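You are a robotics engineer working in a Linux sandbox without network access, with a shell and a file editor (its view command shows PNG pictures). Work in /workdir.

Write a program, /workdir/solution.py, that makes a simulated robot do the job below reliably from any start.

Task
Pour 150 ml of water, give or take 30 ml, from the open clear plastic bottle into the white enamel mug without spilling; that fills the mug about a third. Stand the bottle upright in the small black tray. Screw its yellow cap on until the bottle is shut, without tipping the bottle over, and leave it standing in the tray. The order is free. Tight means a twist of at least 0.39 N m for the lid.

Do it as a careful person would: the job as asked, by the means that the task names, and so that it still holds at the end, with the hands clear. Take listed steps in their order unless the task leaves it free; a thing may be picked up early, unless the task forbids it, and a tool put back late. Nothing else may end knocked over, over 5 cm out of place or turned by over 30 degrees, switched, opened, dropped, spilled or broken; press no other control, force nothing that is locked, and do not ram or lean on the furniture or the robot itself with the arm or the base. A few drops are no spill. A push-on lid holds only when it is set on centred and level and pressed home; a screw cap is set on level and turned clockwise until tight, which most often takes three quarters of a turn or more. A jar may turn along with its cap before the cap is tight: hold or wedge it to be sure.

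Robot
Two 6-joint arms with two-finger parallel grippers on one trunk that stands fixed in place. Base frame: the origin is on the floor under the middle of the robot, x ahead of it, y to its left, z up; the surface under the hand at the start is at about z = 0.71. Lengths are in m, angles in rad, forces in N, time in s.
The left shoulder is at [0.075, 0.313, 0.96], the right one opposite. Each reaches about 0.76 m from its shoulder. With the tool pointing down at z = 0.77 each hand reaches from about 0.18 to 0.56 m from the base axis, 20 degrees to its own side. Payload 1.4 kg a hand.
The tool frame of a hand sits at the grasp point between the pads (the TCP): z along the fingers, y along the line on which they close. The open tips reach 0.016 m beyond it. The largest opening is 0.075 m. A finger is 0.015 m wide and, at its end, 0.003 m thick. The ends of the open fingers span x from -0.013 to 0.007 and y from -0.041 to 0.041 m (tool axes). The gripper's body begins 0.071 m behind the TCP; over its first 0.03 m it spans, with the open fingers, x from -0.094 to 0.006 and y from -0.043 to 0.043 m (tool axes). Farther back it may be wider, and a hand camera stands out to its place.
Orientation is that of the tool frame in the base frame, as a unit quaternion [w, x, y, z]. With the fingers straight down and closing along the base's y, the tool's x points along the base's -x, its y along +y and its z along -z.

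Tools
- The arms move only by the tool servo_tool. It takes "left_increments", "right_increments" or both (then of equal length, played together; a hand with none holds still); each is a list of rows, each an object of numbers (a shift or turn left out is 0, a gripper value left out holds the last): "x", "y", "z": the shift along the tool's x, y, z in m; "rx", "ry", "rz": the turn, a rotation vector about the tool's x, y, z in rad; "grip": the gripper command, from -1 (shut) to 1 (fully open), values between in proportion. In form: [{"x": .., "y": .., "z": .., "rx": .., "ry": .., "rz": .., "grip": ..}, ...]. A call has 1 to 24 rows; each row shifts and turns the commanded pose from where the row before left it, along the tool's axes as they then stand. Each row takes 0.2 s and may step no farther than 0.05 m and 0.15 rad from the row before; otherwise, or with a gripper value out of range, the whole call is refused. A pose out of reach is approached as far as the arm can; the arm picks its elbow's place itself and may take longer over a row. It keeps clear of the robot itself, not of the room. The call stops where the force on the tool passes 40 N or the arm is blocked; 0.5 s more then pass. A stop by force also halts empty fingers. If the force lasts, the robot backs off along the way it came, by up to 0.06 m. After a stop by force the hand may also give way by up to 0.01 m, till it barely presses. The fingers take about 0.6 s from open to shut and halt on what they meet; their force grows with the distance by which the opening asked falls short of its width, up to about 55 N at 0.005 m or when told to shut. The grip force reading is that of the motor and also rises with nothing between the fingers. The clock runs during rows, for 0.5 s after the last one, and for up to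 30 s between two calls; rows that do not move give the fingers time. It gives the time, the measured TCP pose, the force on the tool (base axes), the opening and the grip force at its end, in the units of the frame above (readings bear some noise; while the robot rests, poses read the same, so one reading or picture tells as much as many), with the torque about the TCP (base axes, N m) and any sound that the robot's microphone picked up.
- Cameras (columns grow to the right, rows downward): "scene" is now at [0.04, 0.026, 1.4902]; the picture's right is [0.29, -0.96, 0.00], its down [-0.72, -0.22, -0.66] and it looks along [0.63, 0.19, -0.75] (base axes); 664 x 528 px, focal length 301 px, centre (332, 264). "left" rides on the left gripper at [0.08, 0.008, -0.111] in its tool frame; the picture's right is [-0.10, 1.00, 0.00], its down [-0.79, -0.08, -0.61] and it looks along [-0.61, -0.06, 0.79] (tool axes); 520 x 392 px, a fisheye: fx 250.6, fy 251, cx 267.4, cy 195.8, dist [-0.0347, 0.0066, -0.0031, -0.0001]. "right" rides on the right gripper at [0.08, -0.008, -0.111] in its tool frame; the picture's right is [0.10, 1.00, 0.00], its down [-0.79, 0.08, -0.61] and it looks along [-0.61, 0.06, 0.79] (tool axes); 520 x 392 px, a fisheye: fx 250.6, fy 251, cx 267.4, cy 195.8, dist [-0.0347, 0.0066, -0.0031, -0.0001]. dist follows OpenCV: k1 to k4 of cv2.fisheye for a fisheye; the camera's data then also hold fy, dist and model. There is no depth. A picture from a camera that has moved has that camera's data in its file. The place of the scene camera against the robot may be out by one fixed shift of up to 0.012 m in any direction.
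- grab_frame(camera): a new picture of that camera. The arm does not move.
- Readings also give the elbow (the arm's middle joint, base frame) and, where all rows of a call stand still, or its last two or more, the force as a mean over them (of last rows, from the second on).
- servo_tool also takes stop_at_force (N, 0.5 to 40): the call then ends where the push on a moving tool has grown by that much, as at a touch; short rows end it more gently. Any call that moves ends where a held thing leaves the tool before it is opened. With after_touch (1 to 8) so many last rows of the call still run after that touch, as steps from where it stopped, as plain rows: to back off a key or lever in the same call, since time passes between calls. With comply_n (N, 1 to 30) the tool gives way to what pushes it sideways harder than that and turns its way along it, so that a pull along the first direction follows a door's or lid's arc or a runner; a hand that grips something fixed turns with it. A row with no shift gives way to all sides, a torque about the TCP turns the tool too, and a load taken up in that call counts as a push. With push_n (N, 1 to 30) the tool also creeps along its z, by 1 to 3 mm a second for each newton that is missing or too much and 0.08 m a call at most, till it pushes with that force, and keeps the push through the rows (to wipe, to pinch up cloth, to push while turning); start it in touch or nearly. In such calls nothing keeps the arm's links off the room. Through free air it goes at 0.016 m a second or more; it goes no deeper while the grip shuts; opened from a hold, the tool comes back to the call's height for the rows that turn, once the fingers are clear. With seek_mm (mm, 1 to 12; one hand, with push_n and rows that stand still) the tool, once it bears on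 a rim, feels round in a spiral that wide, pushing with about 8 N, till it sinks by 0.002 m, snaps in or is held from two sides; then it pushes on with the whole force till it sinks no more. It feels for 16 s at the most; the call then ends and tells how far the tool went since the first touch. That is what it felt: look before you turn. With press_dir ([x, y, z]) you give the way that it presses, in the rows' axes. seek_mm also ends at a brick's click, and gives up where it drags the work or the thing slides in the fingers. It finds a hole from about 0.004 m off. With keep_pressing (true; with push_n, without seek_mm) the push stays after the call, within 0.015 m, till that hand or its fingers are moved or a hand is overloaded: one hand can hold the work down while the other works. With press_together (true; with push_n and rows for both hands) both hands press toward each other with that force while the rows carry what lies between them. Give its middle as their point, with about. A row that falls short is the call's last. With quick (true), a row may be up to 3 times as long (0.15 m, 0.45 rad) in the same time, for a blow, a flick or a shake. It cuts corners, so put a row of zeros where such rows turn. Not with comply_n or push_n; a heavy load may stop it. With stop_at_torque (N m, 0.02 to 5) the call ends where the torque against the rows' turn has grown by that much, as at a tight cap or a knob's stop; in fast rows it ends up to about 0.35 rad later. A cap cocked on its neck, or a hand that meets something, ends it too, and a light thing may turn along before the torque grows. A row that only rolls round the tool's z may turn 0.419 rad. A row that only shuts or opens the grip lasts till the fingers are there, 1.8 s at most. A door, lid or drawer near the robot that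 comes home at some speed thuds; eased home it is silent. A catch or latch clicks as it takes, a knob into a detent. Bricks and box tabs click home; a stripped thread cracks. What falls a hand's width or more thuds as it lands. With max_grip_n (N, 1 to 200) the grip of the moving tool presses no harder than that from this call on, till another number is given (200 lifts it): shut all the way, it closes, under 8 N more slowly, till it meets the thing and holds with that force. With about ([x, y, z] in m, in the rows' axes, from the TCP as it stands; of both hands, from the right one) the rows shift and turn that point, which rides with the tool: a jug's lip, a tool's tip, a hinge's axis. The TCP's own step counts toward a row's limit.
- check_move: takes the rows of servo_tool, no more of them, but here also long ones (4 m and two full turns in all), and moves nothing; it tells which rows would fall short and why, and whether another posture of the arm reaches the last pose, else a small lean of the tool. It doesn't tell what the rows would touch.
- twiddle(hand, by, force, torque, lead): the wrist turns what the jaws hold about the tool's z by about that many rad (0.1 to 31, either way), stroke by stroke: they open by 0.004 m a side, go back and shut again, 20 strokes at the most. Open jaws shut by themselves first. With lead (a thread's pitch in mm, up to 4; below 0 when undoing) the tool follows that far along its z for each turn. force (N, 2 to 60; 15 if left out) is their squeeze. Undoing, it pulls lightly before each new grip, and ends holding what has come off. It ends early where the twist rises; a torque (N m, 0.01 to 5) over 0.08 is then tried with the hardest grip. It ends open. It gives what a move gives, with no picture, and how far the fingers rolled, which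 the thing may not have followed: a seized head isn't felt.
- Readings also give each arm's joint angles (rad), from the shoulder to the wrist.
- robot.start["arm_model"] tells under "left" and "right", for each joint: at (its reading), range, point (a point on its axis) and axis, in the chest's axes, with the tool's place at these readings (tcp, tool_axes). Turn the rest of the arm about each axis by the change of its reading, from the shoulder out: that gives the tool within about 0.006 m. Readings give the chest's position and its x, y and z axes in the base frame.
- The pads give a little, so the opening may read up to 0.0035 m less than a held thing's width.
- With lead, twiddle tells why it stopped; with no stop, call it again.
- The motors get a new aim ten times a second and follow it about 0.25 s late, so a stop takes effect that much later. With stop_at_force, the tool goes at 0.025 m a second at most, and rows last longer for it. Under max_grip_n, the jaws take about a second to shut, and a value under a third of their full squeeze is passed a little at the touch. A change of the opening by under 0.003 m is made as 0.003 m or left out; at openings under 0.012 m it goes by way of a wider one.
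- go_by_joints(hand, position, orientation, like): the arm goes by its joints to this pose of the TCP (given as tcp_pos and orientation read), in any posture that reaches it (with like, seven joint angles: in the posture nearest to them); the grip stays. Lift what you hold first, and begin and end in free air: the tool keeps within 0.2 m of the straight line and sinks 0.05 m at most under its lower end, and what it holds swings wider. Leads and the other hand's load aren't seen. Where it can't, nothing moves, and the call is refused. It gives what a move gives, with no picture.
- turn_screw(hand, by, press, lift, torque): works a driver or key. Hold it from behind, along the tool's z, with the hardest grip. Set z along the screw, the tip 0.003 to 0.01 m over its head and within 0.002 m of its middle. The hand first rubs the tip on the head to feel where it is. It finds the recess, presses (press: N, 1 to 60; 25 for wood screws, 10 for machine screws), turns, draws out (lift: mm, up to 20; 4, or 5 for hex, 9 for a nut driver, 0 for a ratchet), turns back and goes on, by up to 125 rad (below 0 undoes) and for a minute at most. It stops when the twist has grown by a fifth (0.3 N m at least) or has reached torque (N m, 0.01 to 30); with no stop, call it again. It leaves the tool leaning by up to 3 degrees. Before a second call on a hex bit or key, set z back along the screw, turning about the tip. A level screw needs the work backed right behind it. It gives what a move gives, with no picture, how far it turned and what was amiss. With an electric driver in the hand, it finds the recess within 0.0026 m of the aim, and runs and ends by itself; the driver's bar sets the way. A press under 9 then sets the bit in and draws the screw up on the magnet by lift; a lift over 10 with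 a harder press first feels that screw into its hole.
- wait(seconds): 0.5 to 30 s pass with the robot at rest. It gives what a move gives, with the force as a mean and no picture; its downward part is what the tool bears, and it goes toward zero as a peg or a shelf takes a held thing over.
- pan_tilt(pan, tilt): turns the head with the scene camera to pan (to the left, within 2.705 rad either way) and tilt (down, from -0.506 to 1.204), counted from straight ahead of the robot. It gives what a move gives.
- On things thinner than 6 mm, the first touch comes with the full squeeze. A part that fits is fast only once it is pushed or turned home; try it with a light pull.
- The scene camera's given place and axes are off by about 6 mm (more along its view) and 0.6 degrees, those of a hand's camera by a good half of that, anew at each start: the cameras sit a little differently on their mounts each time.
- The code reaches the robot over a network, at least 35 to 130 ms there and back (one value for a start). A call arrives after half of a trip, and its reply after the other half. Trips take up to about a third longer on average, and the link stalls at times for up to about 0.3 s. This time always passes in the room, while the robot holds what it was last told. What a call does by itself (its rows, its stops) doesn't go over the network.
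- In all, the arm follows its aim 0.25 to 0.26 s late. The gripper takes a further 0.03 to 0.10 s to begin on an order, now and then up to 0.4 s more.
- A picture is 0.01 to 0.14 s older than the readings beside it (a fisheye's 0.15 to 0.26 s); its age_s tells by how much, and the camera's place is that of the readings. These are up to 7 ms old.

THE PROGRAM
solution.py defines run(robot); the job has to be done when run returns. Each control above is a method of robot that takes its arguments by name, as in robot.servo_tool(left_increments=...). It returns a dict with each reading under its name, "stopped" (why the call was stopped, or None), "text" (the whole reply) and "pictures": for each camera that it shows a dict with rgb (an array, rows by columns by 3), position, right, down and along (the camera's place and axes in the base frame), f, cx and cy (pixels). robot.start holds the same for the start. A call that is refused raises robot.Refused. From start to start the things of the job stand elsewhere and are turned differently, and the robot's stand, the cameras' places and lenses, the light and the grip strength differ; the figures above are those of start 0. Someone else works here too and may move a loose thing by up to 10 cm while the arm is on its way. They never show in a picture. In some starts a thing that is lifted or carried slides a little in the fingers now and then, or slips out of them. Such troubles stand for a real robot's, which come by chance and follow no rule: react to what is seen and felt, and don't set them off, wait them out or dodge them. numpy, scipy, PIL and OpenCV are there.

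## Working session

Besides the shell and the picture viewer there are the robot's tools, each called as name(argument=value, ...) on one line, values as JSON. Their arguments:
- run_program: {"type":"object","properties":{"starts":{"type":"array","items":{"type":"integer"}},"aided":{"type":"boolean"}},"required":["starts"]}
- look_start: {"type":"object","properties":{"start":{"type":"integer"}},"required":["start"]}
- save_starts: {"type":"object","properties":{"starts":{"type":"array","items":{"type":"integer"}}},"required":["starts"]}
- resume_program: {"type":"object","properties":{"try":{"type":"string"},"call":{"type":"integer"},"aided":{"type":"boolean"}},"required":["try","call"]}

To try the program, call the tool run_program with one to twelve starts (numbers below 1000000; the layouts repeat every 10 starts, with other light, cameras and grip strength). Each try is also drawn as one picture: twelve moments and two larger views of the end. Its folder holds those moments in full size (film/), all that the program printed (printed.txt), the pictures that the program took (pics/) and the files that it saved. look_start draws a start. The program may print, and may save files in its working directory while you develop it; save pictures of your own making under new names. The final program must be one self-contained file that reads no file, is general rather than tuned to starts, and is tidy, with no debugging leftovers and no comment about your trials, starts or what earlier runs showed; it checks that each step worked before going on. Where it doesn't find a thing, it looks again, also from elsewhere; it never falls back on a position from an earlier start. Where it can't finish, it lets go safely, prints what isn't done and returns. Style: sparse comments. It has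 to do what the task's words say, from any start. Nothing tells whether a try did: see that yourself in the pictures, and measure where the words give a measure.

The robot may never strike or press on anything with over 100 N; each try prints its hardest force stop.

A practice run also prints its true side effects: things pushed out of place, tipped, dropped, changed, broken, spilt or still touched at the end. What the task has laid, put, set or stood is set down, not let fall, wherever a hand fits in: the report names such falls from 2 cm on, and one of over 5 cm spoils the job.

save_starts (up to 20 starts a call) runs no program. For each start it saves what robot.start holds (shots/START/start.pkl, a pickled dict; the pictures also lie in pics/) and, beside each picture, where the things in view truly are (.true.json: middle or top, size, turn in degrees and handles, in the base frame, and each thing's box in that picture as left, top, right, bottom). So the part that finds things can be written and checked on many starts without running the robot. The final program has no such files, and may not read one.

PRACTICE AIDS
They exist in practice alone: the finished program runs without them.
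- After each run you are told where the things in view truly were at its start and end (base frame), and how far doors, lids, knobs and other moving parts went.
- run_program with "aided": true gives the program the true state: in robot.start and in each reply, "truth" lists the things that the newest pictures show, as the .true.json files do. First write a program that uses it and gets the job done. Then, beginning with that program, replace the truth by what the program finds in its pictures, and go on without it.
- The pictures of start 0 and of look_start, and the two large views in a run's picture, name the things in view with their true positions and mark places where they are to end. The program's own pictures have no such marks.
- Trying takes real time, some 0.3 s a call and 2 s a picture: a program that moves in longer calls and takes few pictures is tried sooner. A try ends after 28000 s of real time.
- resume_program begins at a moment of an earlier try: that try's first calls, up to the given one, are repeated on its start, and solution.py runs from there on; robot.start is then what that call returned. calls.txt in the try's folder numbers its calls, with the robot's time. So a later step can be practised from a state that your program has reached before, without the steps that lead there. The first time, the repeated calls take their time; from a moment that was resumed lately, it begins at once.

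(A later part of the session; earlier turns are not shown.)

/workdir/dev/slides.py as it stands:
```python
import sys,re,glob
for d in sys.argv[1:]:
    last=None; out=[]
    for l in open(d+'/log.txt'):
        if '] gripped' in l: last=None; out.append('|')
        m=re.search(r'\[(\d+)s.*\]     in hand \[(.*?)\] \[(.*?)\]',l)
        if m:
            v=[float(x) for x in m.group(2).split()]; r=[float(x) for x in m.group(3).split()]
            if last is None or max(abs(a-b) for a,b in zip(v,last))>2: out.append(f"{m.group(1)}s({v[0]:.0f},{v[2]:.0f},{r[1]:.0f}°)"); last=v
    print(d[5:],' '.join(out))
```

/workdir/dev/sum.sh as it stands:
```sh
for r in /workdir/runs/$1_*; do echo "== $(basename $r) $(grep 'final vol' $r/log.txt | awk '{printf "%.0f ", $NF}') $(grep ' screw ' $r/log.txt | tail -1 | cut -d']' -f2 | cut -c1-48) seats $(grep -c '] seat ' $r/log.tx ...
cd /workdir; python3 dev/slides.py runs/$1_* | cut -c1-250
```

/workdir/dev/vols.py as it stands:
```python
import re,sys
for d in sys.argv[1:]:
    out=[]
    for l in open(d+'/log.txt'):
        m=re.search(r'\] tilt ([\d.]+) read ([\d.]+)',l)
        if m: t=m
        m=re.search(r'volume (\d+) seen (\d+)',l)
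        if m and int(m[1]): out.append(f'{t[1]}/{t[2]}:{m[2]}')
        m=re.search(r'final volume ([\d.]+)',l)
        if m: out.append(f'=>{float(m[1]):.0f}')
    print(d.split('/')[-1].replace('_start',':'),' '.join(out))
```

run_program(starts=[80,81,82,83,84,85,86,87,88,89], aided=true)

```text
start 80: the program ran to its end; ended at 316 s after 258 calls; force stops 0; side effects: none; picture: runs/039_start80/film.png
truly, at the start (base frame, m): water bottle middle [0.539, 0.193, 0.816], turned -158.0 degrees; enamel mug middle [0.624, -0.088, 0.75], turned -89.0 degrees; small tray middle [0.489, -0.07, 0.725], turned 99.0 degrees; scrap scale tare button middle [0.429, -0.32, 0.729], slid to -0.0 (shut 0.0, open 0.002); scrap scale middle [0.515, -0.265, 0.719], turned -90.0 degrees; finished copper bundle middle [0.5, -0.46, 0.737], turned -105.0 degrees; copper bin middle [0.52, -0.455, 0.752], turned -90.0 degrees; finished copper bundle middle [0.585, -0.45, 0.737], turned -80.0 degrees; plastic bin middle [0.52, -0.625, 0.752], turned -90.0 degrees; pliers handle middle [0.769, -0.212, 0.721], turned to 0.0 degrees (shut 0.0, open 32.0); lid middle [0.62, 0.03, 0.716], turned -90.0 degrees; combination pliers middle [0.815, -0.222, 0.72], turned -138.0 degrees
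truly, at the end (base frame, m): water bottle middle [0.49, -0.069, 0.82], turned 133.0 degrees; enamel mug middle [0.624, -0.088, 0.75], turned -89.0 degrees; small tray middle [0.49, -0.07, 0.725], turned 99.0 degrees; scrap scale tare button middle [0.429, -0.32, 0.729], slid to -0.0 (shut 0.0, open 0.002); copper wire ball middle [0.421, 0.487, 0.728], turned -62.0 degrees; finished copper bundle middle [0.5, -0.46, 0.737], turned -105.0 degrees; copper bin middle [0.52, -0.455, 0.752], turned -90.0 degrees; plain winding frame middle [0.5, 0.581, 0.791], turned -53.0 degrees; copper wire middle [0.557, 0.544, 0.771]; scrap scale middle [0.515, -0.265, 0.719], turned -90.0 degrees; nearly stripped stator middle [0.533, 0.606, 0.791], turned -53.0 degrees; finished copper bundle middle [0.585, -0.45, 0.737], turned -80.0 degrees; lid middle [0.49, -0.069, 0.924], turned 52.0 degrees; plastic bin middle [0.52, -0.625, 0.752], turned -90.0 degrees; terminal winding frame middle [0.566, 0.631, 0.792], turned -53.0 degrees
truly, parts that move: scrap scale tare button slides from 0 (shut) to 2 (open) mm: -0 at the start, -0 to -0 on the way, -0 at the end; pliers handle turns from 0 (shut) to 32 (open) degrees: 0 at the start, 0 to 0 on the way, 0 at the end
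Done: about 143 ml are in the mug and the shut bottle stands in the tray.

start 81: the program ran to its end; ended at 433 s after 346 calls; force stops 0; side effects: none; picture: runs/039_start81/film.png
truly, at the start (base frame, m): water bottle middle [0.521, 0.209, 0.816], turned -91.0 degrees; enamel mug middle [0.72, -0.045, 0.75], turned -90.0 degrees; small tray middle [0.523, 0.005, 0.725], turned 9.0 degrees; scrap scale tare button middle [0.479, -0.27, 0.729], slid to -0.0 (shut 0.0, open 0.002); finished copper bundle middle [0.55, -0.41, 0.737], turned -105.0 degrees; scrap scale middle [0.565, -0.215, 0.719], turned -90.0 degrees; copper bin middle [0.57, -0.405, 0.752], turned -90.0 degrees; finished copper bundle middle [0.635, -0.4, 0.737], turned -80.0 degrees; plastic bin middle [0.57, -0.575, 0.752], turned -90.0 degrees
truly, at the end (base frame, m): water bottle middle [0.53, 0.011, 0.82], turned -137.0 degrees; enamel mug middle [0.72, -0.045, 0.75], turned -90.0 degrees; small tray middle [0.525, 0.001, 0.725], turned 8.0 degrees; copper wire ball middle [0.471, 0.537, 0.728], turned -62.0 degrees; scrap scale tare button middle [0.479, -0.27, 0.729], slid to -0.0 (shut 0.0, open 0.002); finished copper bundle middle [0.55, -0.41, 0.737], turned -105.0 degrees; copper bin middle [0.57, -0.405, 0.752], turned -90.0 degrees; plain winding frame middle [0.55, 0.631, 0.791], turned -53.0 degrees; plastic bin middle [0.57, -0.575, 0.752], turned -90.0 degrees; finished copper bundle middle [0.635, -0.4, 0.737], turned -80.0 degrees; scrap scale middle [0.565, -0.215, 0.719], turned -90.0 degrees; nearly stripped stator middle [0.583, 0.656, 0.791], turned -53.0 degrees; lid middle [0.53, 0.011, 0.924], turned 23.0 degrees
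truly, parts that move: scrap scale tare button slides from 0 (shut) to 2 (open) mm: -0 at the start, -0 to -0 on the way, -0 at the end; pliers handle turns from 0 (shut) to 32 (open) degrees: 0 at the start, 0 to 0 on the way, 0 at the end
Trouble: the right arm stopped in row 3 (right hand): the held thing left the tool; the commanded pose is now the measured one.
Done: about 146 ml are in the mug and the shut bottle stands in the tray.

start 82: the program ran to its end; ended at 388 s after 305 calls; force stops 0; side effects: none; picture: runs/039_start82/film.png
truly, at the start (base frame, m): water bottle middle [0.524, 0.126, 0.816], turned 86.0 degrees; enamel mug middle [0.618, -0.137, 0.75], turned 88.0 degrees; small tray middle [0.473, -0.071, 0.725], turned -105.0 degrees; scrap scale tare button middle [0.429, -0.37, 0.729], slid to -0.0 (shut 0.0, open 0.002); scrap scale middle [0.515, -0.315, 0.719], turned -90.0 degrees; copper wire ball middle [0.421, 0.437, 0.728], turned -62.0 degrees; copper wire middle [0.557, 0.494, 0.771]; plain winding frame middle [0.5, 0.531, 0.791], turned -53.0 degrees; finished copper bundle middle [0.5, -0.51, 0.737], turned -105.0 degrees; copper bin middle [0.52, -0.505, 0.752], turned -90.0 degrees; nearly stripped stator middle [0.533, 0.556, 0.791], turned -53.0 degrees; finished copper bundle middle [0.585, -0.5, 0.737], turned -80.0 degrees; terminal winding frame middle [0.566, 0.581, 0.792], turned -53.0 degrees; lid middle [0.62, -0.02, 0.716], turned -90.0 degrees; pliers handle middle [0.769, -0.262, 0.721], turned to 0.0 degrees (shut 0.0, open 32.0); plastic bin middle [0.52, -0.675, 0.752], turned -90.0 degrees
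truly, at the end (base frame, m): water bottle middle [0.473, -0.058, 0.82], turned 9.0 degrees; enamel mug middle [0.618, -0.137, 0.75], turned 88.0 degrees; small tray middle [0.474, -0.071, 0.725], turned -105.0 degrees; scrap scale tare button middle [0.429, -0.37, 0.729], slid to -0.0 (shut 0.0, open 0.002); copper wire ball middle [0.421, 0.437, 0.728], turned -62.0 degrees; plain winding frame middle [0.5, 0.531, 0.791], turned -53.0 degrees; nearly stripped stator middle [0.533, 0.556, 0.791], turned -53.0 degrees; finished copper bundle middle [0.5, -0.51, 0.737], turned -105.0 degrees; copper wire middle [0.557, 0.494, 0.771]; copper bin middle [0.52, -0.505, 0.752], turned -90.0 degrees; scrap scale middle [0.515, -0.315, 0.719], turned -90.0 degrees; terminal winding frame middle [0.566, 0.581, 0.792], turned -53.0 degrees; lid middle [0.473, -0.058, 0.924], turned 11.0 degrees; finished copper bundle middle [0.585, -0.5, 0.737], turned -80.0 degrees; plastic bin middle [0.52, -0.675, 0.752], turned -90.0 degrees
truly, parts that move: scrap scale tare button slides from 0 (shut) to 2 (open) mm: -0 at the start, -0 to -0 on the way, -0 at the end; pliers handle turns from 0 (shut) to 32 (open) degrees: 0 at the start, 0 to 0 on the way, 0 at the end
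Done: about 146 ml are in the mug and the shut bottle stands in the tray.

start 83: the program ran to its end; ended at 310 s after 274 calls; force stops 0; side effects: none; picture: runs/039_start83/film.png
truly, at the start (base frame, m): water bottle middle [0.538, 0.203, 0.816], turned 133.0 degrees; enamel mug middle [0.687, -0.024, 0.75], turned -93.0 degrees; small tray middle [0.516, 0.005, 0.725], turned -34.0 degrees; scrap scale tare button middle [0.479, -0.27, 0.729], slid to -0.0 (shut 0.0, open 0.002); finished copper bundle middle [0.55, -0.41, 0.737], turned -105.0 degrees; scrap scale middle [0.565, -0.215, 0.719], turned -90.0 degrees; copper bin middle [0.57, -0.405, 0.752], turned -90.0 degrees; finished copper bundle middle [0.635, -0.4, 0.737], turned -80.0 degrees; plastic bin middle [0.57, -0.575, 0.752], turned -90.0 degrees
truly, at the end (base frame, m): water bottle middle [0.519, 0.0, 0.82], turned 69.0 degrees; enamel mug middle [0.687, -0.024, 0.75], turned -93.0 degrees; small tray middle [0.516, 0.004, 0.725], turned -34.0 degrees; scrap scale tare button middle [0.479, -0.27, 0.729], slid to -0.0 (shut 0.0, open 0.002); finished copper bundle middle [0.55, -0.41, 0.737], turned -105.0 degrees; copper wire ball middle [0.471, 0.537, 0.728], turned -62.0 degrees; copper bin middle [0.57, -0.405, 0.752], turned -90.0 degrees; plastic bin middle [0.57, -0.575, 0.752], turned -90.0 degrees; plain winding frame middle [0.55, 0.631, 0.791], turned -53.0 degrees; finished copper bundle middle [0.635, -0.4, 0.737], turned -80.0 degrees; scrap scale middle [0.565, -0.215, 0.719], turned -90.0 degrees; copper wire middle [0.607, 0.594, 0.771]; lid middle [0.519, 0.0, 0.924], turned 36.0 degrees; nearly stripped stator middle [0.583,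 0.656, 0.791], turned -53.0 degrees
truly, parts that move: scrap scale tare button slides from 0 (shut) to 2 (open) mm: -0 at the start, -0 to -0 on the way, -0 at the end; pliers handle turns from 0 (shut) to 32 (open) degrees: 0 at the start, 0 to 0 on the way, 0 at the end
Done: about 153 ml are in the mug and the shut bottle stands in the tray.

start 84: the program ran to its end; ended at 362 s after 296 calls; force stops 0; side effects: none; picture: runs/039_start84/film.png
truly, at the start (base frame, m): water bottle middle [0.651, -0.007, 0.816], turned 175.0 degrees; enamel mug middle [0.72, -0.195, 0.75], turned -90.0 degrees; small tray middle [0.507, 0.011, 0.725], turned -1.0 degrees; scrap scale tare button middle [0.479, -0.42, 0.729], slid to -0.0 (shut 0.0, open 0.002); scrap scale middle [0.565, -0.365, 0.719], turned -90.0 degrees; finished copper bundle middle [0.55, -0.56, 0.737], turned -105.0 degrees; copper bin middle [0.57, -0.555, 0.752], turned -90.0 degrees; finished copper bundle middle [0.635, -0.55, 0.737], turned -80.0 degrees; lid middle [0.67, -0.07, 0.716], turned -90.0 degrees
truly, at the end (base frame, m): water bottle middle [0.495, 0.01, 0.82], turned 158.0 degrees; enamel mug middle [0.72, -0.195, 0.75], turned -90.0 degrees; small tray middle [0.508, 0.01, 0.725], turned -1.0 degrees; copper wire ball middle [0.471, 0.387, 0.728], turned -62.0 degrees; plain winding frame middle [0.55, 0.481, 0.791], turned -53.0 degrees; scrap scale tare button middle [0.479, -0.42, 0.729], slid to -0.0 (shut 0.0, open 0.002); nearly stripped stator middle [0.583, 0.506, 0.791], turned -53.0 degrees; copper wire middle [0.607, 0.444, 0.771]; terminal winding frame middle [0.616, 0.531, 0.792], turned -53.0 degrees; scrap scale middle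 [0.565, -0.365, 0.719], turned -90.0 degrees; finished copper bundle middle [0.55, -0.56, 0.737], turned -105.0 degrees; copper bin middle [0.57, -0.555, 0.752], turned -90.0 degrees; lid middle [0.495, 0.01, 0.924], turned 76.0 degrees
truly, parts that move: scrap scale tare button slides from 0 (shut) to 2 (open) mm: -0 at the start, -0 to -0 on the way, -0 at the end; pliers handle turns from 0 (shut) to 32 (open) degrees: 0 at the start, 0 to 0 on the way, 0 at the end
Trouble: the right arm stopped in row 3 (right hand): the held thing left the tool; the commanded pose is now the measured one.
Done: about 150 ml are in the mug and the shut bottle stands in the tray.

start 85: the program ran to its end; ended at 594 s after 492 calls; force stops 0; side effects: none; picture: runs/039_start85/film.png
truly, at the start (base frame, m): water bottle middle [0.547, 0.179, 0.816], turned -58.0 degrees; enamel mug middle [0.72, -0.145, 0.75], turned -90.0 degrees; small tray middle [0.527, 0.026, 0.725], turned -75.0 degrees; scrap scale tare button middle [0.479, -0.37, 0.729], slid to -0.0 (shut 0.0, open 0.002); scrap scale middle [0.565, -0.315, 0.719], turned -90.0 degrees; finished copper bundle middle [0.55, -0.51, 0.737], turned -105.0 degrees; copper bin middle [0.57, -0.505, 0.752], turned -90.0 degrees; finished copper bundle middle [0.635, -0.5, 0.737], turned -80.0 degrees; copper wire ball middle [0.471, 0.437, 0.728], turned -62.0 degrees; plain winding frame middle [0.55, 0.531, 0.791], turned -53.0 degrees; nearly stripped stator middle [0.583, 0.556, 0.791], turned -53.0 degrees; lid middle [0.67, -0.02, 0.716], turned -90.0 degrees; plastic bin middle [0.57, -0.675, 0.752], turned -90.0 degrees; terminal winding frame middle [0.616, 0.581, 0.792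], turned -53.0 degrees; copper wire middle [0.607, 0.494, 0.771]
truly, at the end (base frame, m): water bottle middle [0.519, 0.028, 0.82], turned -90.0 degrees; enamel mug middle [0.72, -0.145, 0.75], turned -90.0 degrees; small tray middle [0.528, 0.026, 0.725], turned -75.0 degrees; copper wire ball middle [0.471, 0.437, 0.728], turned -62.0 degrees; scrap scale tare button middle [0.479, -0.37, 0.729], slid to -0.0 (shut 0.0, open 0.002); plain winding frame middle [0.55, 0.531, 0.791], turned -53.0 degrees; nearly stripped stator middle [0.583, 0.556, 0.791], turned -53.0 degrees; finished copper bundle middle [0.55, -0.51, 0.737], turned -105.0 degrees; copper wire middle [0.607, 0.494, 0.771]; copper bin middle [0.57, -0.505, 0.752], turned -90.0 degrees; scrap scale middle [0.565, -0.315, 0.719], turned -90.0 degrees; terminal winding frame middle [0.616, 0.581, 0.792], turned -53.0 degrees; lid middle [0.519, 0.028, 0.924], turned 66.0 degrees; finished copper bundle middle [0.635, -0.5, 0.737], turned -80.0 degrees
truly, parts that move: scrap scale tare button slides from 0 (shut) to 2 (open) mm: -0 at the start, -0 to -0 on the way, -0 at the end; pliers handle turns from 0 (shut) to 32 (open) degrees: 0 at the start, 0 to 0 on the way, 0 at the end
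Trouble: the left arm stopped in row 3 (left hand): the held thing left the tool; the commanded pose is now the measured one.
Trouble: the right arm stopped in row 3 (right hand): the held thing left the tool; the commanded pose is now the measured one.
Trouble: the right arm stopped in row 3 (right hand): the held thing left the tool; the commanded pose is now the measured one.
Trouble: there is too little water in the mug.
Done: about 143 ml are in the mug and the shut bottle stands in the tray.

start 86: the program ran to its end; ended at 312 s after 261 calls; force stops 0; side effects: none; picture: runs/039_start86/film.png
truly, at the start (base frame, m): water bottle middle [0.453, 0.178, 0.816], turned -29.0 degrees; enamel mug middle [0.607, -0.116, 0.75], turned -77.0 degrees; small tray middle [0.486, 0.049, 0.725], turned -175.0 degrees; scrap scale tare button middle [0.429, -0.37, 0.729], slid to -0.0 (shut 0.0, open 0.002); scrap scale middle [0.515, -0.315, 0.719], turned -90.0 degrees; finished copper bundle middle [0.5, -0.51, 0.737], turned -105.0 degrees; copper bin middle [0.52, -0.505, 0.752], turned -90.0 degrees; finished copper bundle middle [0.585, -0.5, 0.737], turned -80.0 degrees; copper wire ball middle [0.421, 0.437, 0.728], turned -62.0 degrees; plain winding frame middle [0.5, 0.531, 0.791], turned -53.0 degrees; nearly stripped stator middle [0.533, 0.556, 0.791], turned -53.0 degrees; lid middle [0.62, -0.02, 0.716], turned -90.0 degrees; pliers handle middle [0.769, -0.262, 0.721], turned to 0.0 degrees (shut 0.0, open 32.0); terminal winding frame middle [0.566, 0.581, 0.792], turned -53.0 degrees; copper wire middle [0.557, 0.494, 0.771]; plastic bin middle [0.52, -0.675, 0.752], turned -90.0 degrees
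truly, at the end (base frame, m): water bottle middle [0.489, 0.052, 0.82], turned -43.0 degrees; enamel mug middle [0.607, -0.116, 0.75], turned -77.0 degrees; small tray middle [0.487, 0.049, 0.725], turned -175.0 degrees; scrap scale tare button middle [0.429, -0.37, 0.729], slid to -0.0 (shut 0.0, open 0.002); copper wire ball middle [0.421, 0.437, 0.728], turned -62.0 degrees; plain winding frame middle [0.5, 0.531, 0.791], turned -53.0 degrees; nearly stripped stator middle [0.533, 0.556, 0.791], turned -53.0 degrees; finished copper bundle middle [0.5, -0.51, 0.737], turned -105.0 degrees; copper wire middle [0.557, 0.494, 0.771]; copper bin middle [0.52, -0.505, 0.752], turned -90.0 degrees; scrap scale middle [0.515, -0.315, 0.719], turned -90.0 degrees; terminal winding frame middle [0.566, 0.581, 0.792], turned -53.0 degrees; finished copper bundle middle [0.585, -0.5, 0.737], turned -80.0 degrees; lid middle [0.489, 0.052, 0.924], turned 54.0 degrees; plastic bin middle [0.52, -0.675, 0.752], turned -90.0 degrees
truly, parts that move: scrap scale tare button slides from 0 (shut) to 2 (open) mm: -0 at the start, -0 to -0 on the way, -0 at the end; pliers handle turns from 0 (shut) to 32 (open) degrees: 0 at the start, 0 to 0 on the way, 0 at the end
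Done: about 148 ml are in the mug and the shut bottle stands in the tray.

start 87: the program ran to its end; ended at 398 s after 315 calls; force stops 0; side effects: none; picture: runs/039_start87/film.png
truly, at the start (base frame, m): water bottle middle [0.533, 0.28, 0.816], turned 174.0 degrees; enamel mug middle [0.72, -0.045, 0.75], turned -90.0 degrees; small tray middle [0.525, 0.017, 0.725], turned 59.0 degrees; scrap scale tare button middle [0.479, -0.27, 0.729], slid to -0.0 (shut 0.0, open 0.002); finished copper bundle middle [0.55, -0.41, 0.737], turned -105.0 degrees; scrap scale middle [0.565, -0.215, 0.719], turned -90.0 degrees; copper bin middle [0.57, -0.405, 0.752], turned -90.0 degrees; finished copper bundle middle [0.635, -0.4, 0.737], turned -80.0 degrees; plastic bin middle [0.57, -0.575, 0.752], turned -90.0 degrees; copper wire ball middle [0.471, 0.537, 0.728], turned -62.0 degrees; plain winding frame middle [0.55, 0.631, 0.791], turned -53.0 degrees
truly, at the end (base frame, m): water bottle middle [0.523, 0.019, 0.82], turned 115.0 degrees; enamel mug middle [0.72, -0.045, 0.75], turned -90.0 degrees; small tray middle [0.526, 0.018, 0.725], turned 59.0 degrees; scrap scale tare button middle [0.479, -0.27, 0.729], slid to -0.0 (shut 0.0, open 0.002); copper wire ball middle [0.471, 0.537, 0.728], turned -62.0 degrees; finished copper bundle middle [0.55, -0.41, 0.737], turned -105.0 degrees; copper bin middle [0.57, -0.405, 0.752], turned -90.0 degrees; plain winding frame middle [0.55, 0.631, 0.791], turned -53.0 degrees; plastic bin middle [0.57, -0.575, 0.752], turned -90.0 degrees; finished copper bundle middle [0.635, -0.4, 0.737], turned -80.0 degrees; scrap scale middle [0.565, -0.215, 0.719], turned -90.0 degrees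; copper wire middle [0.607, 0.594, 0.771]; nearly stripped stator middle [0.583, 0.656, 0.791], turned -53.0 degrees; lid middle [0.523, 0.019, 0.924], turned 24.0 degrees
truly, parts that move: scrap scale tare button slides from 0 (shut) to 2 (open) mm: -0 at the start, -0 to -0 on the way, -0 at the end; pliers handle turns from 0 (shut) to 32 (open) degrees: 0 at the start, 0 to 0 on the way, 0 at the end
Done: about 148 ml are in the mug and the shut bottle stands in the tray.

start 88: the program ran to its end; ended at 383 s after 317 calls; force stops 0; side effects: none; picture: runs/039_start88/film.png
truly, at the start (base frame, m): water bottle middle [0.533, 0.135, 0.816], turned -18.0 degrees; enamel mug middle [0.72, -0.095, 0.75], turned -90.0 degrees; small tray middle [0.543, -0.087, 0.725], turned -7.0 degrees; scrap scale tare button middle [0.479, -0.32, 0.729], slid to -0.0 (shut 0.0, open 0.002); scrap scale middle [0.565, -0.265, 0.719], turned -90.0 degrees; finished copper bundle middle [0.55, -0.46, 0.737], turned -105.0 degrees; copper bin middle [0.57, -0.455, 0.752], turned -90.0 degrees; finished copper bundle middle [0.635, -0.45, 0.737], turned -80.0 degrees; plastic bin middle [0.57, -0.625, 0.752], turned -90.0 degrees
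truly, at the end (base frame, m): water bottle middle [0.55, -0.087, 0.82], turned -77.0 degrees; enamel mug middle [0.72, -0.095, 0.75], turned -90.0 degrees; small tray middle [0.545, -0.088, 0.725], turned -7.0 degrees; copper wire ball middle [0.471, 0.487, 0.728], turned -62.0 degrees; scrap scale tare button middle [0.479, -0.32, 0.729], slid to -0.0 (shut 0.0, open 0.002); finished copper bundle middle [0.55, -0.46, 0.737], turned -105.0 degrees; plain winding frame middle [0.55, 0.581, 0.791], turned -53.0 degrees; copper bin middle [0.57, -0.455, 0.752], turned -90.0 degrees; lid middle [0.55, -0.087, 0.924], turned 4.0 degrees; nearly stripped stator middle [0.583, 0.606, 0.791], turned -53.0 degrees; copper wire middle [0.607, 0.544, 0.771]; scrap scale middle [0.565, -0.265, 0.719], turned -90.0 degrees; terminal winding frame middle [0.616, 0.631, 0.792], turned -53.0 degrees; finished copper bundle middle [0.635, -0.45, 0.737], turned -80.0 degrees; plastic bin middle [0.57, -0.625, 0.752], turned -90.0 degrees
truly, parts that move: scrap scale tare button slides from 0 (shut) to 2 (open) mm: -0 at the start, -0 to -0 on the way, -0 at the end; pliers handle turns from 0 (shut) to 32 (open) degrees: 0 at the start, 0 to 0 on the way, 0 at the end
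Done: about 160 ml are in the mug and the shut bottle stands in the tray.

start 89: the program ran to its end; ended at 382 s after 316 calls; force stops 0; side effects: none; picture: runs/039_start89/film.png
truly, at the start (base frame, m): water bottle middle [0.555, 0.235, 0.816], turned 69.0 degrees; enamel mug middle [0.72, -0.045, 0.75], turned -90.0 degrees; small tray middle [0.495, -0.004, 0.725], turned 94.0 degrees; scrap scale tare button middle [0.479, -0.27, 0.729], slid to -0.0 (shut 0.0, open 0.002); finished copper bundle middle [0.55, -0.41, 0.737], turned -105.0 degrees; scrap scale middle [0.565, -0.215, 0.719], turned -90.0 degrees; copper bin middle [0.57, -0.405, 0.752], turned -90.0 degrees; finished copper bundle middle [0.635, -0.4, 0.737], turned -80.0 degrees; plastic bin middle [0.57, -0.575, 0.752], turned -90.0 degrees
truly, at the end (base frame, m): water bottle middle [0.489, -0.001, 0.82], turned -8.0 degrees; enamel mug middle [0.72, -0.045, 0.75], turned -90.0 degrees; small tray middle [0.494, -0.007, 0.725], turned 94.0 degrees; scrap scale tare button middle [0.479, -0.27, 0.729], slid to -0.0 (shut 0.0, open 0.002); finished copper bundle middle [0.55, -0.41, 0.737], turned -105.0 degrees; copper wire ball middle [0.471, 0.537, 0.728], turned -62.0 degrees; copper bin middle [0.57, -0.405, 0.752], turned -90.0 degrees; plastic bin middle [0.57, -0.575, 0.752], turned -90.0 degrees; plain winding frame middle [0.55, 0.631, 0.791], turned -53.0 degrees; finished copper bundle middle [0.635, -0.4, 0.737], turned -80.0 degrees; lid middle [0.489, -0.001, 0.924], turned 13.0 degrees; scrap scale middle [0.565, -0.215, 0.719], turned -90.0 degrees; copper wire middle [0.607, 0.594, 0.771]; nearly stripped stator middle [0.583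, 0.656, 0.791], turned -53.0 degrees
truly, parts that move: scrap scale tare button slides from 0 (shut) to 2 (open) mm: -0 at the start, -0 to -0 on the way, -0 at the end; pliers handle turns from 0 (shut) to 32 (open) degrees: 0 at the start, 0 to 0 on the way, 0 at the end
Done: about 143 ml are in the mug and the shut bottle stands in the tray.
```

```bash
cd /workdir; sh dev/sum.sh 039 2>&1 | grep -v "left the tool" | cut -c1-220; grep -h " route " runs/039*/log.txt | awk '{print $7}' | sort -n | uniq -c | tail -8; grep " route " runs/039*/log.txt | awk '$7>8' | cut -c1-200 | head -20
```

```text
== 039_start80 143   screw 261 T 0.65 ex 0.56 hold -0.37 w 0.0305 z  seats 3
== 039_start81 146   screw 264 T 0.7 ex 0.59 hold -0.46 w 0.0305 z 9 seats 5
== 039_start82 146   screw 264 T 0.64 ex 0.52 hold -0.47 w 0.0304 z  seats 4
== 039_start83 153   screw 264 T 0.75 ex 0.64 hold -0.48 w 0.0303 z  seats 4
== 039_start84 150   screw 261 T 0.63 ex 0.54 hold -0.5 w 0.0306 z 9 seats 3
== 039_start85 126 143   screw 264 T 0.67 ex 0.57 hold -0.55 w 0.0304 z  seats 4
[291s c233 p67] TROUBLE there is too little water in the mug
== 039_start86 148   screw 264 T 0.69 ex 0.59 hold -0.48 w 0.0304 z  seats 4
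== 039_start87 148   screw 264 T 0.65 ex 0.55 hold -0.48 w 0.0304 z  seats 3
== 039_start88 160   screw 268 T 0.73 ex 0.59 hold -0.48 w 0.0304 z  seats 3
== 039_start89 143   screw 268 T 0.73 ex 0.60 hold -0.49 w 0.0302 z  seats 4
039_start80 | 38s(3,107,1°) |
039_start81 | 35s(4,106,2°) | | 137s(4,108,3°) 216s(7,108,1°) |
039_start82 | 36s(5,108,2°) | 103s(4,109,2°) |
039_start83 | 41s(3,107,-0°) |
039_start84 | | 72s(4,107,0°) 154s(5,117,-2°) |
039_start85 | | 79s(4,107,0°) 86s(4,110,-1°) | | | 229s(5,107,1°) 236s(6,110,-0°) 302s(7,116,-1°) 374s(10,120,-2°) |
039_start86 | 41s(5,109,1°) 103s(11,110,-4°) |
039_start87 | 38s(5,109,1°) | 101s(5,106,1°) |
039_start88 | 36s(5,110,3°) | 101s(6,110,1°) |
039_start89 | 38s(4,108,-1°) | 102s(4,106,2°) |
      2 -0
     15 0
     10 ends
      3 1
      2 2
      2 3
      2 4
      1 8
runs/039_start80/log.txt:   route left lack -91 n 15 ends [116, 142] {}
runs/039_start81/log.txt:   route left lack -107 n 12 ends [147, 142] {}
runs/039_start82/log.txt:   route left lack -53 n 14 ends [143, 142] {}
runs/039_start83/log.txt:   route left lack -93 n 15 ends [117, 142] {}
runs/039_start84/log.txt:   route left lack -76 n 19 ends [116, 142] {}
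runs/039_start85/log.txt:   route left lack -73 n 12 ends [113, 142] {}
runs/039_start86/log.txt:   route left lack -70 n 12 ends [114, 142] {}
runs/039_start87/log.txt:   route left lack -68 n 12 ends [116, 142] {}
runs/039_start88/log.txt:   route left lack -95 n 15 ends [119, 142] {}
runs/039_start89/log.txt:   route left lack -86 n 15 ends [116, 142] {}
```

```bash
cd /workdir; grep "gripped\|!!\|lifted\|in hand\|TROUBLE\|down\|plans\|final\|reach" runs/039_start85/log.txt | grep -v "cap in hand" | cut -c1-210; python3 dev/vols.py runs/039_start85; grep -c . /dev/null; grep -l "left the tool" runs/0[2-3]*/log.txt | wc -l; ls runs/0[2-3]*/log.txt | wc -l; grep -h "!!.*left the tool" runs/0[2-3]*/log.txt | sed 's/.*servo_tool//' | cut -c1-40 | sort | uniq -c
```

```text
[8s c4 p0] plans [('left', np.float64(0.028), np.float64(-0.025)), ('right', np.float64(-0.005), np.float64(0.019))]
[32s c19 p3] gripped left [548.76 185.64 818.1 ] err [-0.82  0.33  0.1 ] W 0.23 lead 14 w 0.0592 ('true', [0.547, 0.178, 0.817], 0)
[35s c21 p3] !! servo_tool stopped in row 3 (left hand): the held thing left the tool; the commanded pose is now the measured one None
[35s c21 p3] down left [556.73 185.03 867.09] err [0. 0. 0.] W 0.00 lead 18 w 0.0497 ('true', [0.551, 0.176, 0.817], 1)
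[39s c25 p3] TROUBLE the left arm stopped in row 3 (left hand): the held thing left the tool; the commanded pose is now the measured one
[47s c29 p4] plans [('left', np.float64(0.028), np.float64(-0.033)), ('right', np.float64(-0.005), np.float64(0.019))]
[75s c48 p8] gripped left [553.11 186.93 818.06] err [-0.07 -0.4  -0.75] W 0.36 lead 26 w 0.059 ('true', [0.55, 0.179, 0.816], 0)
[79s c52 p9]     in hand [  4.02   0.25 106.81] [-0.09  0.42  0.42]
[82s c54 p9] lifted left [525.86 195.75 915.53] err [ 0.92  1.11 -1.14] W 4.52 lead 58 w 0.0587 ('true', [0.523, 0.189, 0.908], 1)
[86s c57 p10]     in hand [  4.3    0.29 110.17] [-0.02 -1.34  0.08]
[94s c63 p13]     in hand [  4.25   0.27 110.27] [ 0.03 -1.12 -0.13]
[103s c69 p14] down left [524.57  26.94 826.99] err [ 0.38  0.2  -0.86] W 0.03 lead 15 w 0.0587 ('true', [0.529, 0.027, 0.821], 1)
[142s c97 p19] gripped right [534.63  30.99 823.02] err [-0.15  1.55 -0.02] W 1.23 lead 19 w 0.0598 ('true', [0.528, 0.027, 0.82], 0)
[147s c99 p19] !! servo_tool stopped in row 3 (right hand): the held thing left the tool; the commanded pose is now the measured one None
[147s c99 p19] down right [542.03  31.64 879.58] err [0. 0. 0.] W 0.00 lead 8 w 0.0411 ('true', [0.528, 0.028, 0.821], 1)
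[151s c103 p19] TROUBLE the right arm stopped in row 3 (right hand): the held thing left the tool; the commanded pose is now the measured one
[159s c107 p20] plans [('left', np.float64(0.028), np.float64(-0.029)), ('right', np.float64(0.027), np.float64(0.02))]
[186s c127 p24] gripped right [536.03  32.57 828.03] err [0.89 3.06 5.12] W -0.40 lead 7 w 0.0592 ('true', [0.528, 0.027, 0.821], 0)
[190s c129 p24] !! servo_tool stopped in row 3 (right hand): the held thing left the tool; the commanded pose is now the measured one None
[190s c129 p24] down right [540.53  38.99 876.56] err [0. 0. 0.] W 0.00 lead 11 w 0.0455 ('true', [0.533, 0.034, 0.82], 0)
[195s c133 p24] TROUBLE the right arm stopped in row 3 (right hand): the held thing left the tool; the commanded pose is now the measured one
[202s c137 p25] plans [('left', np.float64(0.028), np.float64(-0.029)), ('right', np.float64(0.026), np.float64(0.02))]
[225s c150 p28] gripped right [541.34  40.51 822.26] err [ 1.28 -0.09  0.76] W -0.08 lead 4 w 0.0594 ('true', [0.534, 0.035, 0.821], 0)
[229s c154 p29]     in hand [  4.54   0.42 107.22] [-0.    1.07  0.02]
[232s c156 p29] lifted right [516.94  19.46 916.9 ] err [ 1.49 -0.6  -0.06] W 3.85 lead 50 w 0.0594 ('true', [0.509, 0.014, 0.912], 2)
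[236s c159 p30]     in hand [  6.04   0.37 110.28] [ 0.04 -0.28 -0.18]
[251s c166 p32]     in hand [  6.16   0.28 110.77] [ 0.06  0.55 -0.31]
[254s c169 p33]     in hand [  6.17   0.26 110.76] [ 0.07  0.49 -0.32]
[254s c169 p33] reach 0.05542684755316174
[260s c179 p38]     in hand [  6.09   0.31 110.66] [ 0.06  0.35 -0.28]
[264s c188 p43]     in hand [  6.12   0.34 110.7 ] [ 0.07  0.36 -0.32]
[268s c197 p48]     in hand [  6.05   0.39 110.56] [ 0.04  0.17 -0.21]
[272s c206 p53]     in hand [  6.12   0.38 110.76] [ 0.05  0.45 -0.25]
[277s c215 p58]     in hand [  6.1    0.39 110.62] [ 0.04  0.24 -0.17]
[281s c224 p63]     in hand [  6.12   0.37 110.57] [ 0.04  0.17 -0.17]
[286s c232 p67] final volume 126.1561193761154
[291s c233 p67] TROUBLE there is too little water in the mug
[302s c238 p68]     in hand [  7.19   0.21 115.93] [ 0.05 -1.06 -0.24]
[304s c241 p70] plans [('left', np.float64(0.028), np.float64(-0.023)), ('right', 0.03, np.float64(0.021))]
[311s c244 p71]     in hand [  7.3    0.3  115.89] [ 0.05 -1.28 -0.22]
[325s c251 p73]     in hand [  7.12   0.03 116.29] [ 0.07 -0.54 -0.3 ]
[328s c254 p74]     in hand [  7.15   0.03 116.2 ] [ 0.07 -0.71 -0.33]
[328s c254 p74] reach 0.05903057223396982
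[334s c263 p78]     in hand [  7.12   0.24 115.86] [ 0.04 -1.24 -0.2 ]
[339s c272 p83]     in hand [  7.12   0.27 115.85] [ 0.04 -1.27 -0.18]
[343s c281 p88]     in hand [  7.12   0.33 115.87] [ 0.04 -1.24 -0.17]
[347s c290 p93]     in hand [  7.15   0.27 115.87] [ 0.04 -1.26 -0.19]
[351s c299 p98]     in hand [  7.14   0.35 115.85] [ 0.04 -1.28 -0.17]
[355s c308 p103]     in hand [  7.11   0.3  115.91] [ 0.04 -1.17 -0.18]
[358s c312 p105] final volume 143.13867390751557
[374s c318 p106]     in hand [ 10.15   0.25 120.42] [ 0.08 -2.24 -0.33]
[376s c321 p108] cap plans [(-0.01, 0, False), (-0.009, 0, True), (0.01, 1, False), (0.007, 1, True)]
[381s c323 p109]     in hand [ 10.16   0.24 120.47] [ 0.07 -2.18 -0.32]
[389s c329 p112]     in hand [ 10.17   0.29 120.52] [ 0.05 -2.11 -0.22]
[398s c335 p113] down right [534.26  41.61 840.78] err [-0.36  0.95 -0.98] W 0.03 lead 10 w 0.0576 ('true', [0.52, 0.023, 0.821], 2)
[433s c359 p119] cap gripped right [660.66 -16.89 734.61] err [1.11 2.97 2.42] W 0.23 lead 8 w 0.0306 ('true', [0.522, 0.025, 0.82], 0)
[482s c397 p128] gripped left [528.7   30.89 824.1 ] err [-1.22 -0.29  1.37] W 0.06 lead 26 w 0.059 ('true', [0.521, 0.025, 0.821], 0)
[520s c429 p133] cap gripped right [525.1   20.44 932.13] err [-0.22 -1.5  -1.67] W 0.44 lead 15 w 0.0304 ('true', [0.521, 0.027, 0.821], 1)
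[536s c443 p134] cap gripped right [524.69  19.44 927.81] err [-0.02 -1.34 -6.23] W 0.56 lead 18 w 0.0308 ('true', [0.521, 0.027, 0.821], 1)
[552s c458 p135] cap gripped right [524.02  20.22 931.86] err [-0.35 -0.93 -2.16] W 0.15 lead 17 w 0.0304 ('true', [0.521, 0.027, 0.821], 1)
[569s c473 p136] cap gripped right [523.4   19.62 936.41] err [-0.29 -1.65  2.36] W 0.72 lead 19 w 0.0304 ('true', [0.52, 0.026, 0.821], 1)
039:85 82.5/82.2:29 83.1/82.8:41 83.6/83.3:44 84.2/84.2:58 84.7/84.7:70 85.2/84.7:80 85.6/85.3:87 86.1/86.0:102 86.2/85.8:114 86.3/86.0:129 =>126 81.6/80.9:131 81.7/81.6:129 82.0/81.5:129 82.2/81.7:131 82.4/82.3:126 82.7/82.3:129 82.9/82.5:129 83.1/82.5:129 83.3/83.2:129 83.6/83.2:129 83.8/83.2:129 84.0/83.2:126 84.3/83.9:129 84.5/85.1:131 84.6/85.2:129 84.9/85.1:131 85.0/85.1:129 85.2/85.7:129 85.5/85.7:133 85.6/85.8:133 85.8/85.8:136 85.9/85.8:136 86.0/86.1:136 86.2/86.1:143 =>143
0
15
84
      1  stopped in row 2 (right hand): the held
      6  stopped in row 3 (left hand): the held 
     10  stopped in row 3 (right hand): the held
      1  stopped in row 4 (right hand): the held
      2  stopped in row 5 (left hand): the held 
      1  stopped in row 7 (right hand): the held
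```

```bash
cd /workdir; grep -B8 -A22 "row 7" runs/037_start77/log.txt | grep -v "settle\|mount" | cut -c1-230 | head -40; grep -B3 -A1 "!!.*row 5" runs/0[23]*/log.txt | cut -c1-200
```

```text
[63s c43 p10]   label [525.39 282.21 802.32] moved [-2.44  0.18  0.31] sup [0.87 0.95 0.74] stray 0.3
[67s c47 p10] gripped right [516.82 273.18 824.97] err [ -9.1  -13.37   4.73] W -2.15 lead 16 w 0.061 ('true', [0.526, 0.283, 0.817], 3)
[71s c48 p10] !! servo_tool stopped in row 7 (right hand): the held thing left the tool; the commanded pose is now the measured one None
[71s c48 p10] down right [516.57 289.16 884.7 ] err [0. 0. 0.] W -0.00 lead 8 w 0.0374 ('true', [0.521, 0.286, 0.817], 0)
[76s c52 p10] TROUBLE the right arm stopped in row 7 (right hand): the held thing left the tool; the commanded pose is now the measured one
[82s c55 p11]   scan bottle [513.96 287.23] score 0.36 sup 0.60 err [-7.04  1.23]
[82s c55 p11]   scan tray [511.53  11.56] score 0.82 sup 0.67 err [-13.47  -5.44]
[82s c55 p11]   scan mug [712.81 -32.46] score 0.60 sup 0.69 err [-7.19 12.54]
[91s c58 p12]   bottle [514.06 285.69 837.79] moved [ 0.1  -1.54 -2.21] sup [0.83 1.   0.81 0.89] stray 0.1
[91s c58 p12] align right [-1.68 -0.45 -4.55] [0.83 0.11 0.53]
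[94s c61 p13]   bottle [514.68 287.69 840.89] moved [0.72 0.46 0.89] sup [0.84 1.   0.96 0.94] stray 0.1
[94s c61 p13] align right [-3.27  1.03  0.68] [ 2.17 -0.44 -0.28]
[100s c66 p14]   label [515.91 287.56 802.16] moved [1.95 0.33 2.16] sup [0.88 1.   0.8 ] stray 0.3
[104s c71 p15]   label [515.15 287.05 802.45] moved [-0.76 -0.51  0.3 ] sup [0.93 1.   0.75] stray 0.1
[105s c72 p15] !! short ['right hand out of reach, approached as far as the arm can: row 1 (row 1: the arm is stretched; short by 0.008 m and 0.017 rad)']
[109s c76 p15] TROUBLE the right arm cannot get there
[115s c79 p16]   scan bottle [511.57 278.47] score 0.63 sup 0.62 err [-7.43  1.47]
[115s c79 p16]   scan tray [511.71  11.74] score 0.82 sup 0.67 err [-13.29  -5.26]
[115s c79 p16]   scan mug [712.83 -32.45] score 0.61 sup 0.70 err [-7.17 12.55]
[125s c82 p17]   bottle [511.62 277.75 837.79] moved [ 0.05 -0.71 -2.21] sup [0.82 1.   0.77 0.92] stray 0.1
runs/024_start2/log.txt-[24s c11 p2]   bottle [543.52 126.39 841.67] moved [ 1.68 -0.36  1.67] sup [0.6  0.99 0.79 0.57] stray 0.1
runs/024_start2/log.txt-[31s c18 p3]   label [542.76 126.29 802.96] moved [-0.28  0.54  1.28] sup [0.84 1.   0.65] stray 0.1
runs/024_start2/log.txt-[32s c19 p3] gripped left [548.35 126.7  820.56] err [1.14 0.05 0.94] W 0.12 lead 5 w 0.059 ('true', [0.524, 0.125, 0.817], 0)
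runs/024_start2/log.txt:[36s c21 p3] !! servo_tool stopped in row 5 (left hand): the held thing left the tool; the commanded pose is now the measured one None
--
runs/024_start6/log.txt-[30s c18 p3]   label [471.26 187.92 797.25] moved [ 0.72 -0.95 -0.71] sup [0.82 1.   0.73] stray 0.1
runs/024_start6/log.txt-[34s c23 p4]   label [470.5  187.01 797.47] moved [-0.75 -0.91  0.22] sup [0.81 0.95 0.64] stray 0.1
runs/024_start6/log.txt-[37s c26 p4] gripped left [472.58 189.55 815.64] err [-1.19 -0.16  0.23] W -0.01 lead 3 w 0.0588 ('true', [0.453, 0.178, 0.817], 0)
runs/024_start6/log.txt:[41s c28 p4] !! servo_tool stopped in row 5 (left hand): the held thing left the tool; the commanded pose is now the measured one None
--
runs/032_start36/log.txt-[53s c35 p5]   scan bottle [459.19 179.37] score 0.59 [0.83 0.57 0.9  0.68] err [6.19 1.37]
runs/032_start36/log.txt-[53s c35 p5]   scan mug [ 614.09 -105.47] score 0.51 [0.67 0.64 0.76] err [ 7.09 10.53]
runs/032_start36/log.txt-[53s c35 p5] plans [('left', np.float64(0.025), np.float64(0.019)), ('right', np.float64(0.013), np.float64(0.02))]
runs/032_start36/log.txt:[64s c37 p5] !! short ["left hand out of reach, approached as far as the arm can: row 5 (row 5: the arm would meet the robot's body; short by 0.01 m and 0.0 rad)"]
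runs/032_start36/log.txt-[65s c39 p6]   bottle [459.29 178.86 839.65] moved [ 0.1  -0.51 -0.35] sup [0.76 0.   0.99 0.79] stray 0.0
--
runs/032_start36/log.txt-[126s c89 p14] gripped left [299.32 167.98 934.75] err [-164.81  -12.65  116.8 ] W -0.46 lead 10 w 0.0 ('true', [0.453, 0.178, 0.816], 0)
runs/032_start36/log.txt-[126s c90 p14] !! short ["left hand out of reach, approached as far as the arm can: row 1 (row 1: the arm would meet the robot's body; short by 0.041 m and 0.0 rad)"]
runs/032_start36/log.txt-[128s c92 p14] !! short ["left hand out of reach, approached as far as the arm can: row 1 (row 1: the arm would meet the robot's body; short by 0.011 m and 0.017 rad)"]
runs/032_start36/log.txt:[130s c93 p14] !! short ['left hand out of reach, approached as far as the arm can: row 5 (row 5: joint 4, 6 at its end (1 is at the shoulder); short by 0.026 m and 0.052 rad)
runs/032_start36/log.txt-[130s c93 p14] TROUBLE the fingers did not close on the bottle
--
runs/032_start36/log.txt-[140s c97 p15]   scan bottle [459.23 179.22] score 0.59 [0.84 0.56 0.86 0.68] err [6.23 1.22]
runs/032_start36/log.txt-[140s c97 p15]   scan mug [ 614.1 -105.4] score 0.51 [0.66 0.62 0.76] err [ 7.1 10.6]
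runs/032_start36/log.txt-[140s c97 p15] plans [('left', np.float64(0.027), np.float64(0.019)), ('right', np.float64(0.013), np.float64(0.02))]
runs/032_start36/log.txt:[151s c99 p15] !! short ["left hand out of reach, approached as far as the arm can: row 5 (row 5: the arm would meet the robot's body; short by 0.005 m and 0.0 rad)"]
runs/032_start36/log.txt-[152s c101 p16]   bottle [459.3  179.66 839.73] moved [ 0.06  0.44 -0.27] sup [0.91 0.   0.96 0.78] stray 0.0
--
runs/032_start36/log.txt-[169s c120 p19] gripped left [296.83 164.51 934.7 ] err [-166.8   -16.39  116.21] W -0.76 lead 10 w 0.0 ('true', [0.453, 0.178, 0.816], 0)
runs/032_start36/log.txt-[169s c121 p19] !! short ["left hand out of reach, approached as far as the arm can: row 1 (row 1: the arm would meet the robot's body; short by 0.041 m and 0.0 rad)"]
runs/032_start36/log.txt-[172s c123 p19] !! short ["left hand out of reach, approached as far as the arm can: row 1 (row 1: the arm would meet the robot's body; short by 0.015 m and 0.017 rad)"]
runs/032_start36/log.txt:[173s c124 p19] !! short ['left hand out of reach, approached as far as the arm can: row 5 (row 5: joint 4, 6 at its end (1 is at the shoulder); short by 0.033 m and 0.07 rad)
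runs/032_start36/log.txt-[173s c124 p19] TROUBLE the fingers did not close on the bottle
--
runs/032_start36/log.txt-[212s c151 p24] gripped left [297.97 166.01 935.89] err [-164.34  -14.86  117.43] W -0.50 lead 13 w 0.0 ('true', [0.453, 0.178, 0.816], 0)
runs/032_start36/log.txt-[212s c152 p24] !! short ["left hand out of reach, approached as far as the arm can: row 1 (row 1: the arm would meet the robot's body; short by 0.041 m and 0.017 rad)"]
runs/032_start36/log.txt-[214s c154 p24] !! short ["left hand out of reach, approached as far as the arm can: row 1 (row 1: the arm would meet the robot's body; short by 0.015 m and 0.017 rad)"]
runs/032_start36/log.txt:[216s c155 p24] !! short ["left hand out of reach, approached as far as the arm can: row 5 (row 5: the arm would meet the robot's body; short by 0.012 m and 0.017 rad)"]
runs/032_start36/log.txt-[216s c155 p24] TROUBLE the fingers did not close on the bottle
--
runs/032_start36/log.txt-[226s c159 p25]   scan bottle [459.25 179.16] score 0.59 [0.87 0.57 0.86 0.71] err [6.25 1.16]
runs/032_start36/log.txt-[226s c159 p25]   scan mug [ 614.09 -105.39] score 0.51 [0.64 0.63 0.75] err [ 7.09 10.61]
runs/032_start36/log.txt-[226s c159 p25] plans [('left', np.float64(0.024), np.float64(0.019)), ('right', np.float64(0.013), np.float64(0.02))]
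runs/032_start36/log.txt:[237s c161 p25] !! short ["left hand out of reach, approached as far as the arm can: row 5 (row 5: the arm would meet the robot's body; short by 0.009 m and 0.0 rad)"]
runs/032_start36/log.txt-[238s c163 p26]   bottle [458.85 179.42 839.69] moved [-0.4   0.26 -0.31] sup [0.85 0.   0.98 0.78] stray 0.0
```

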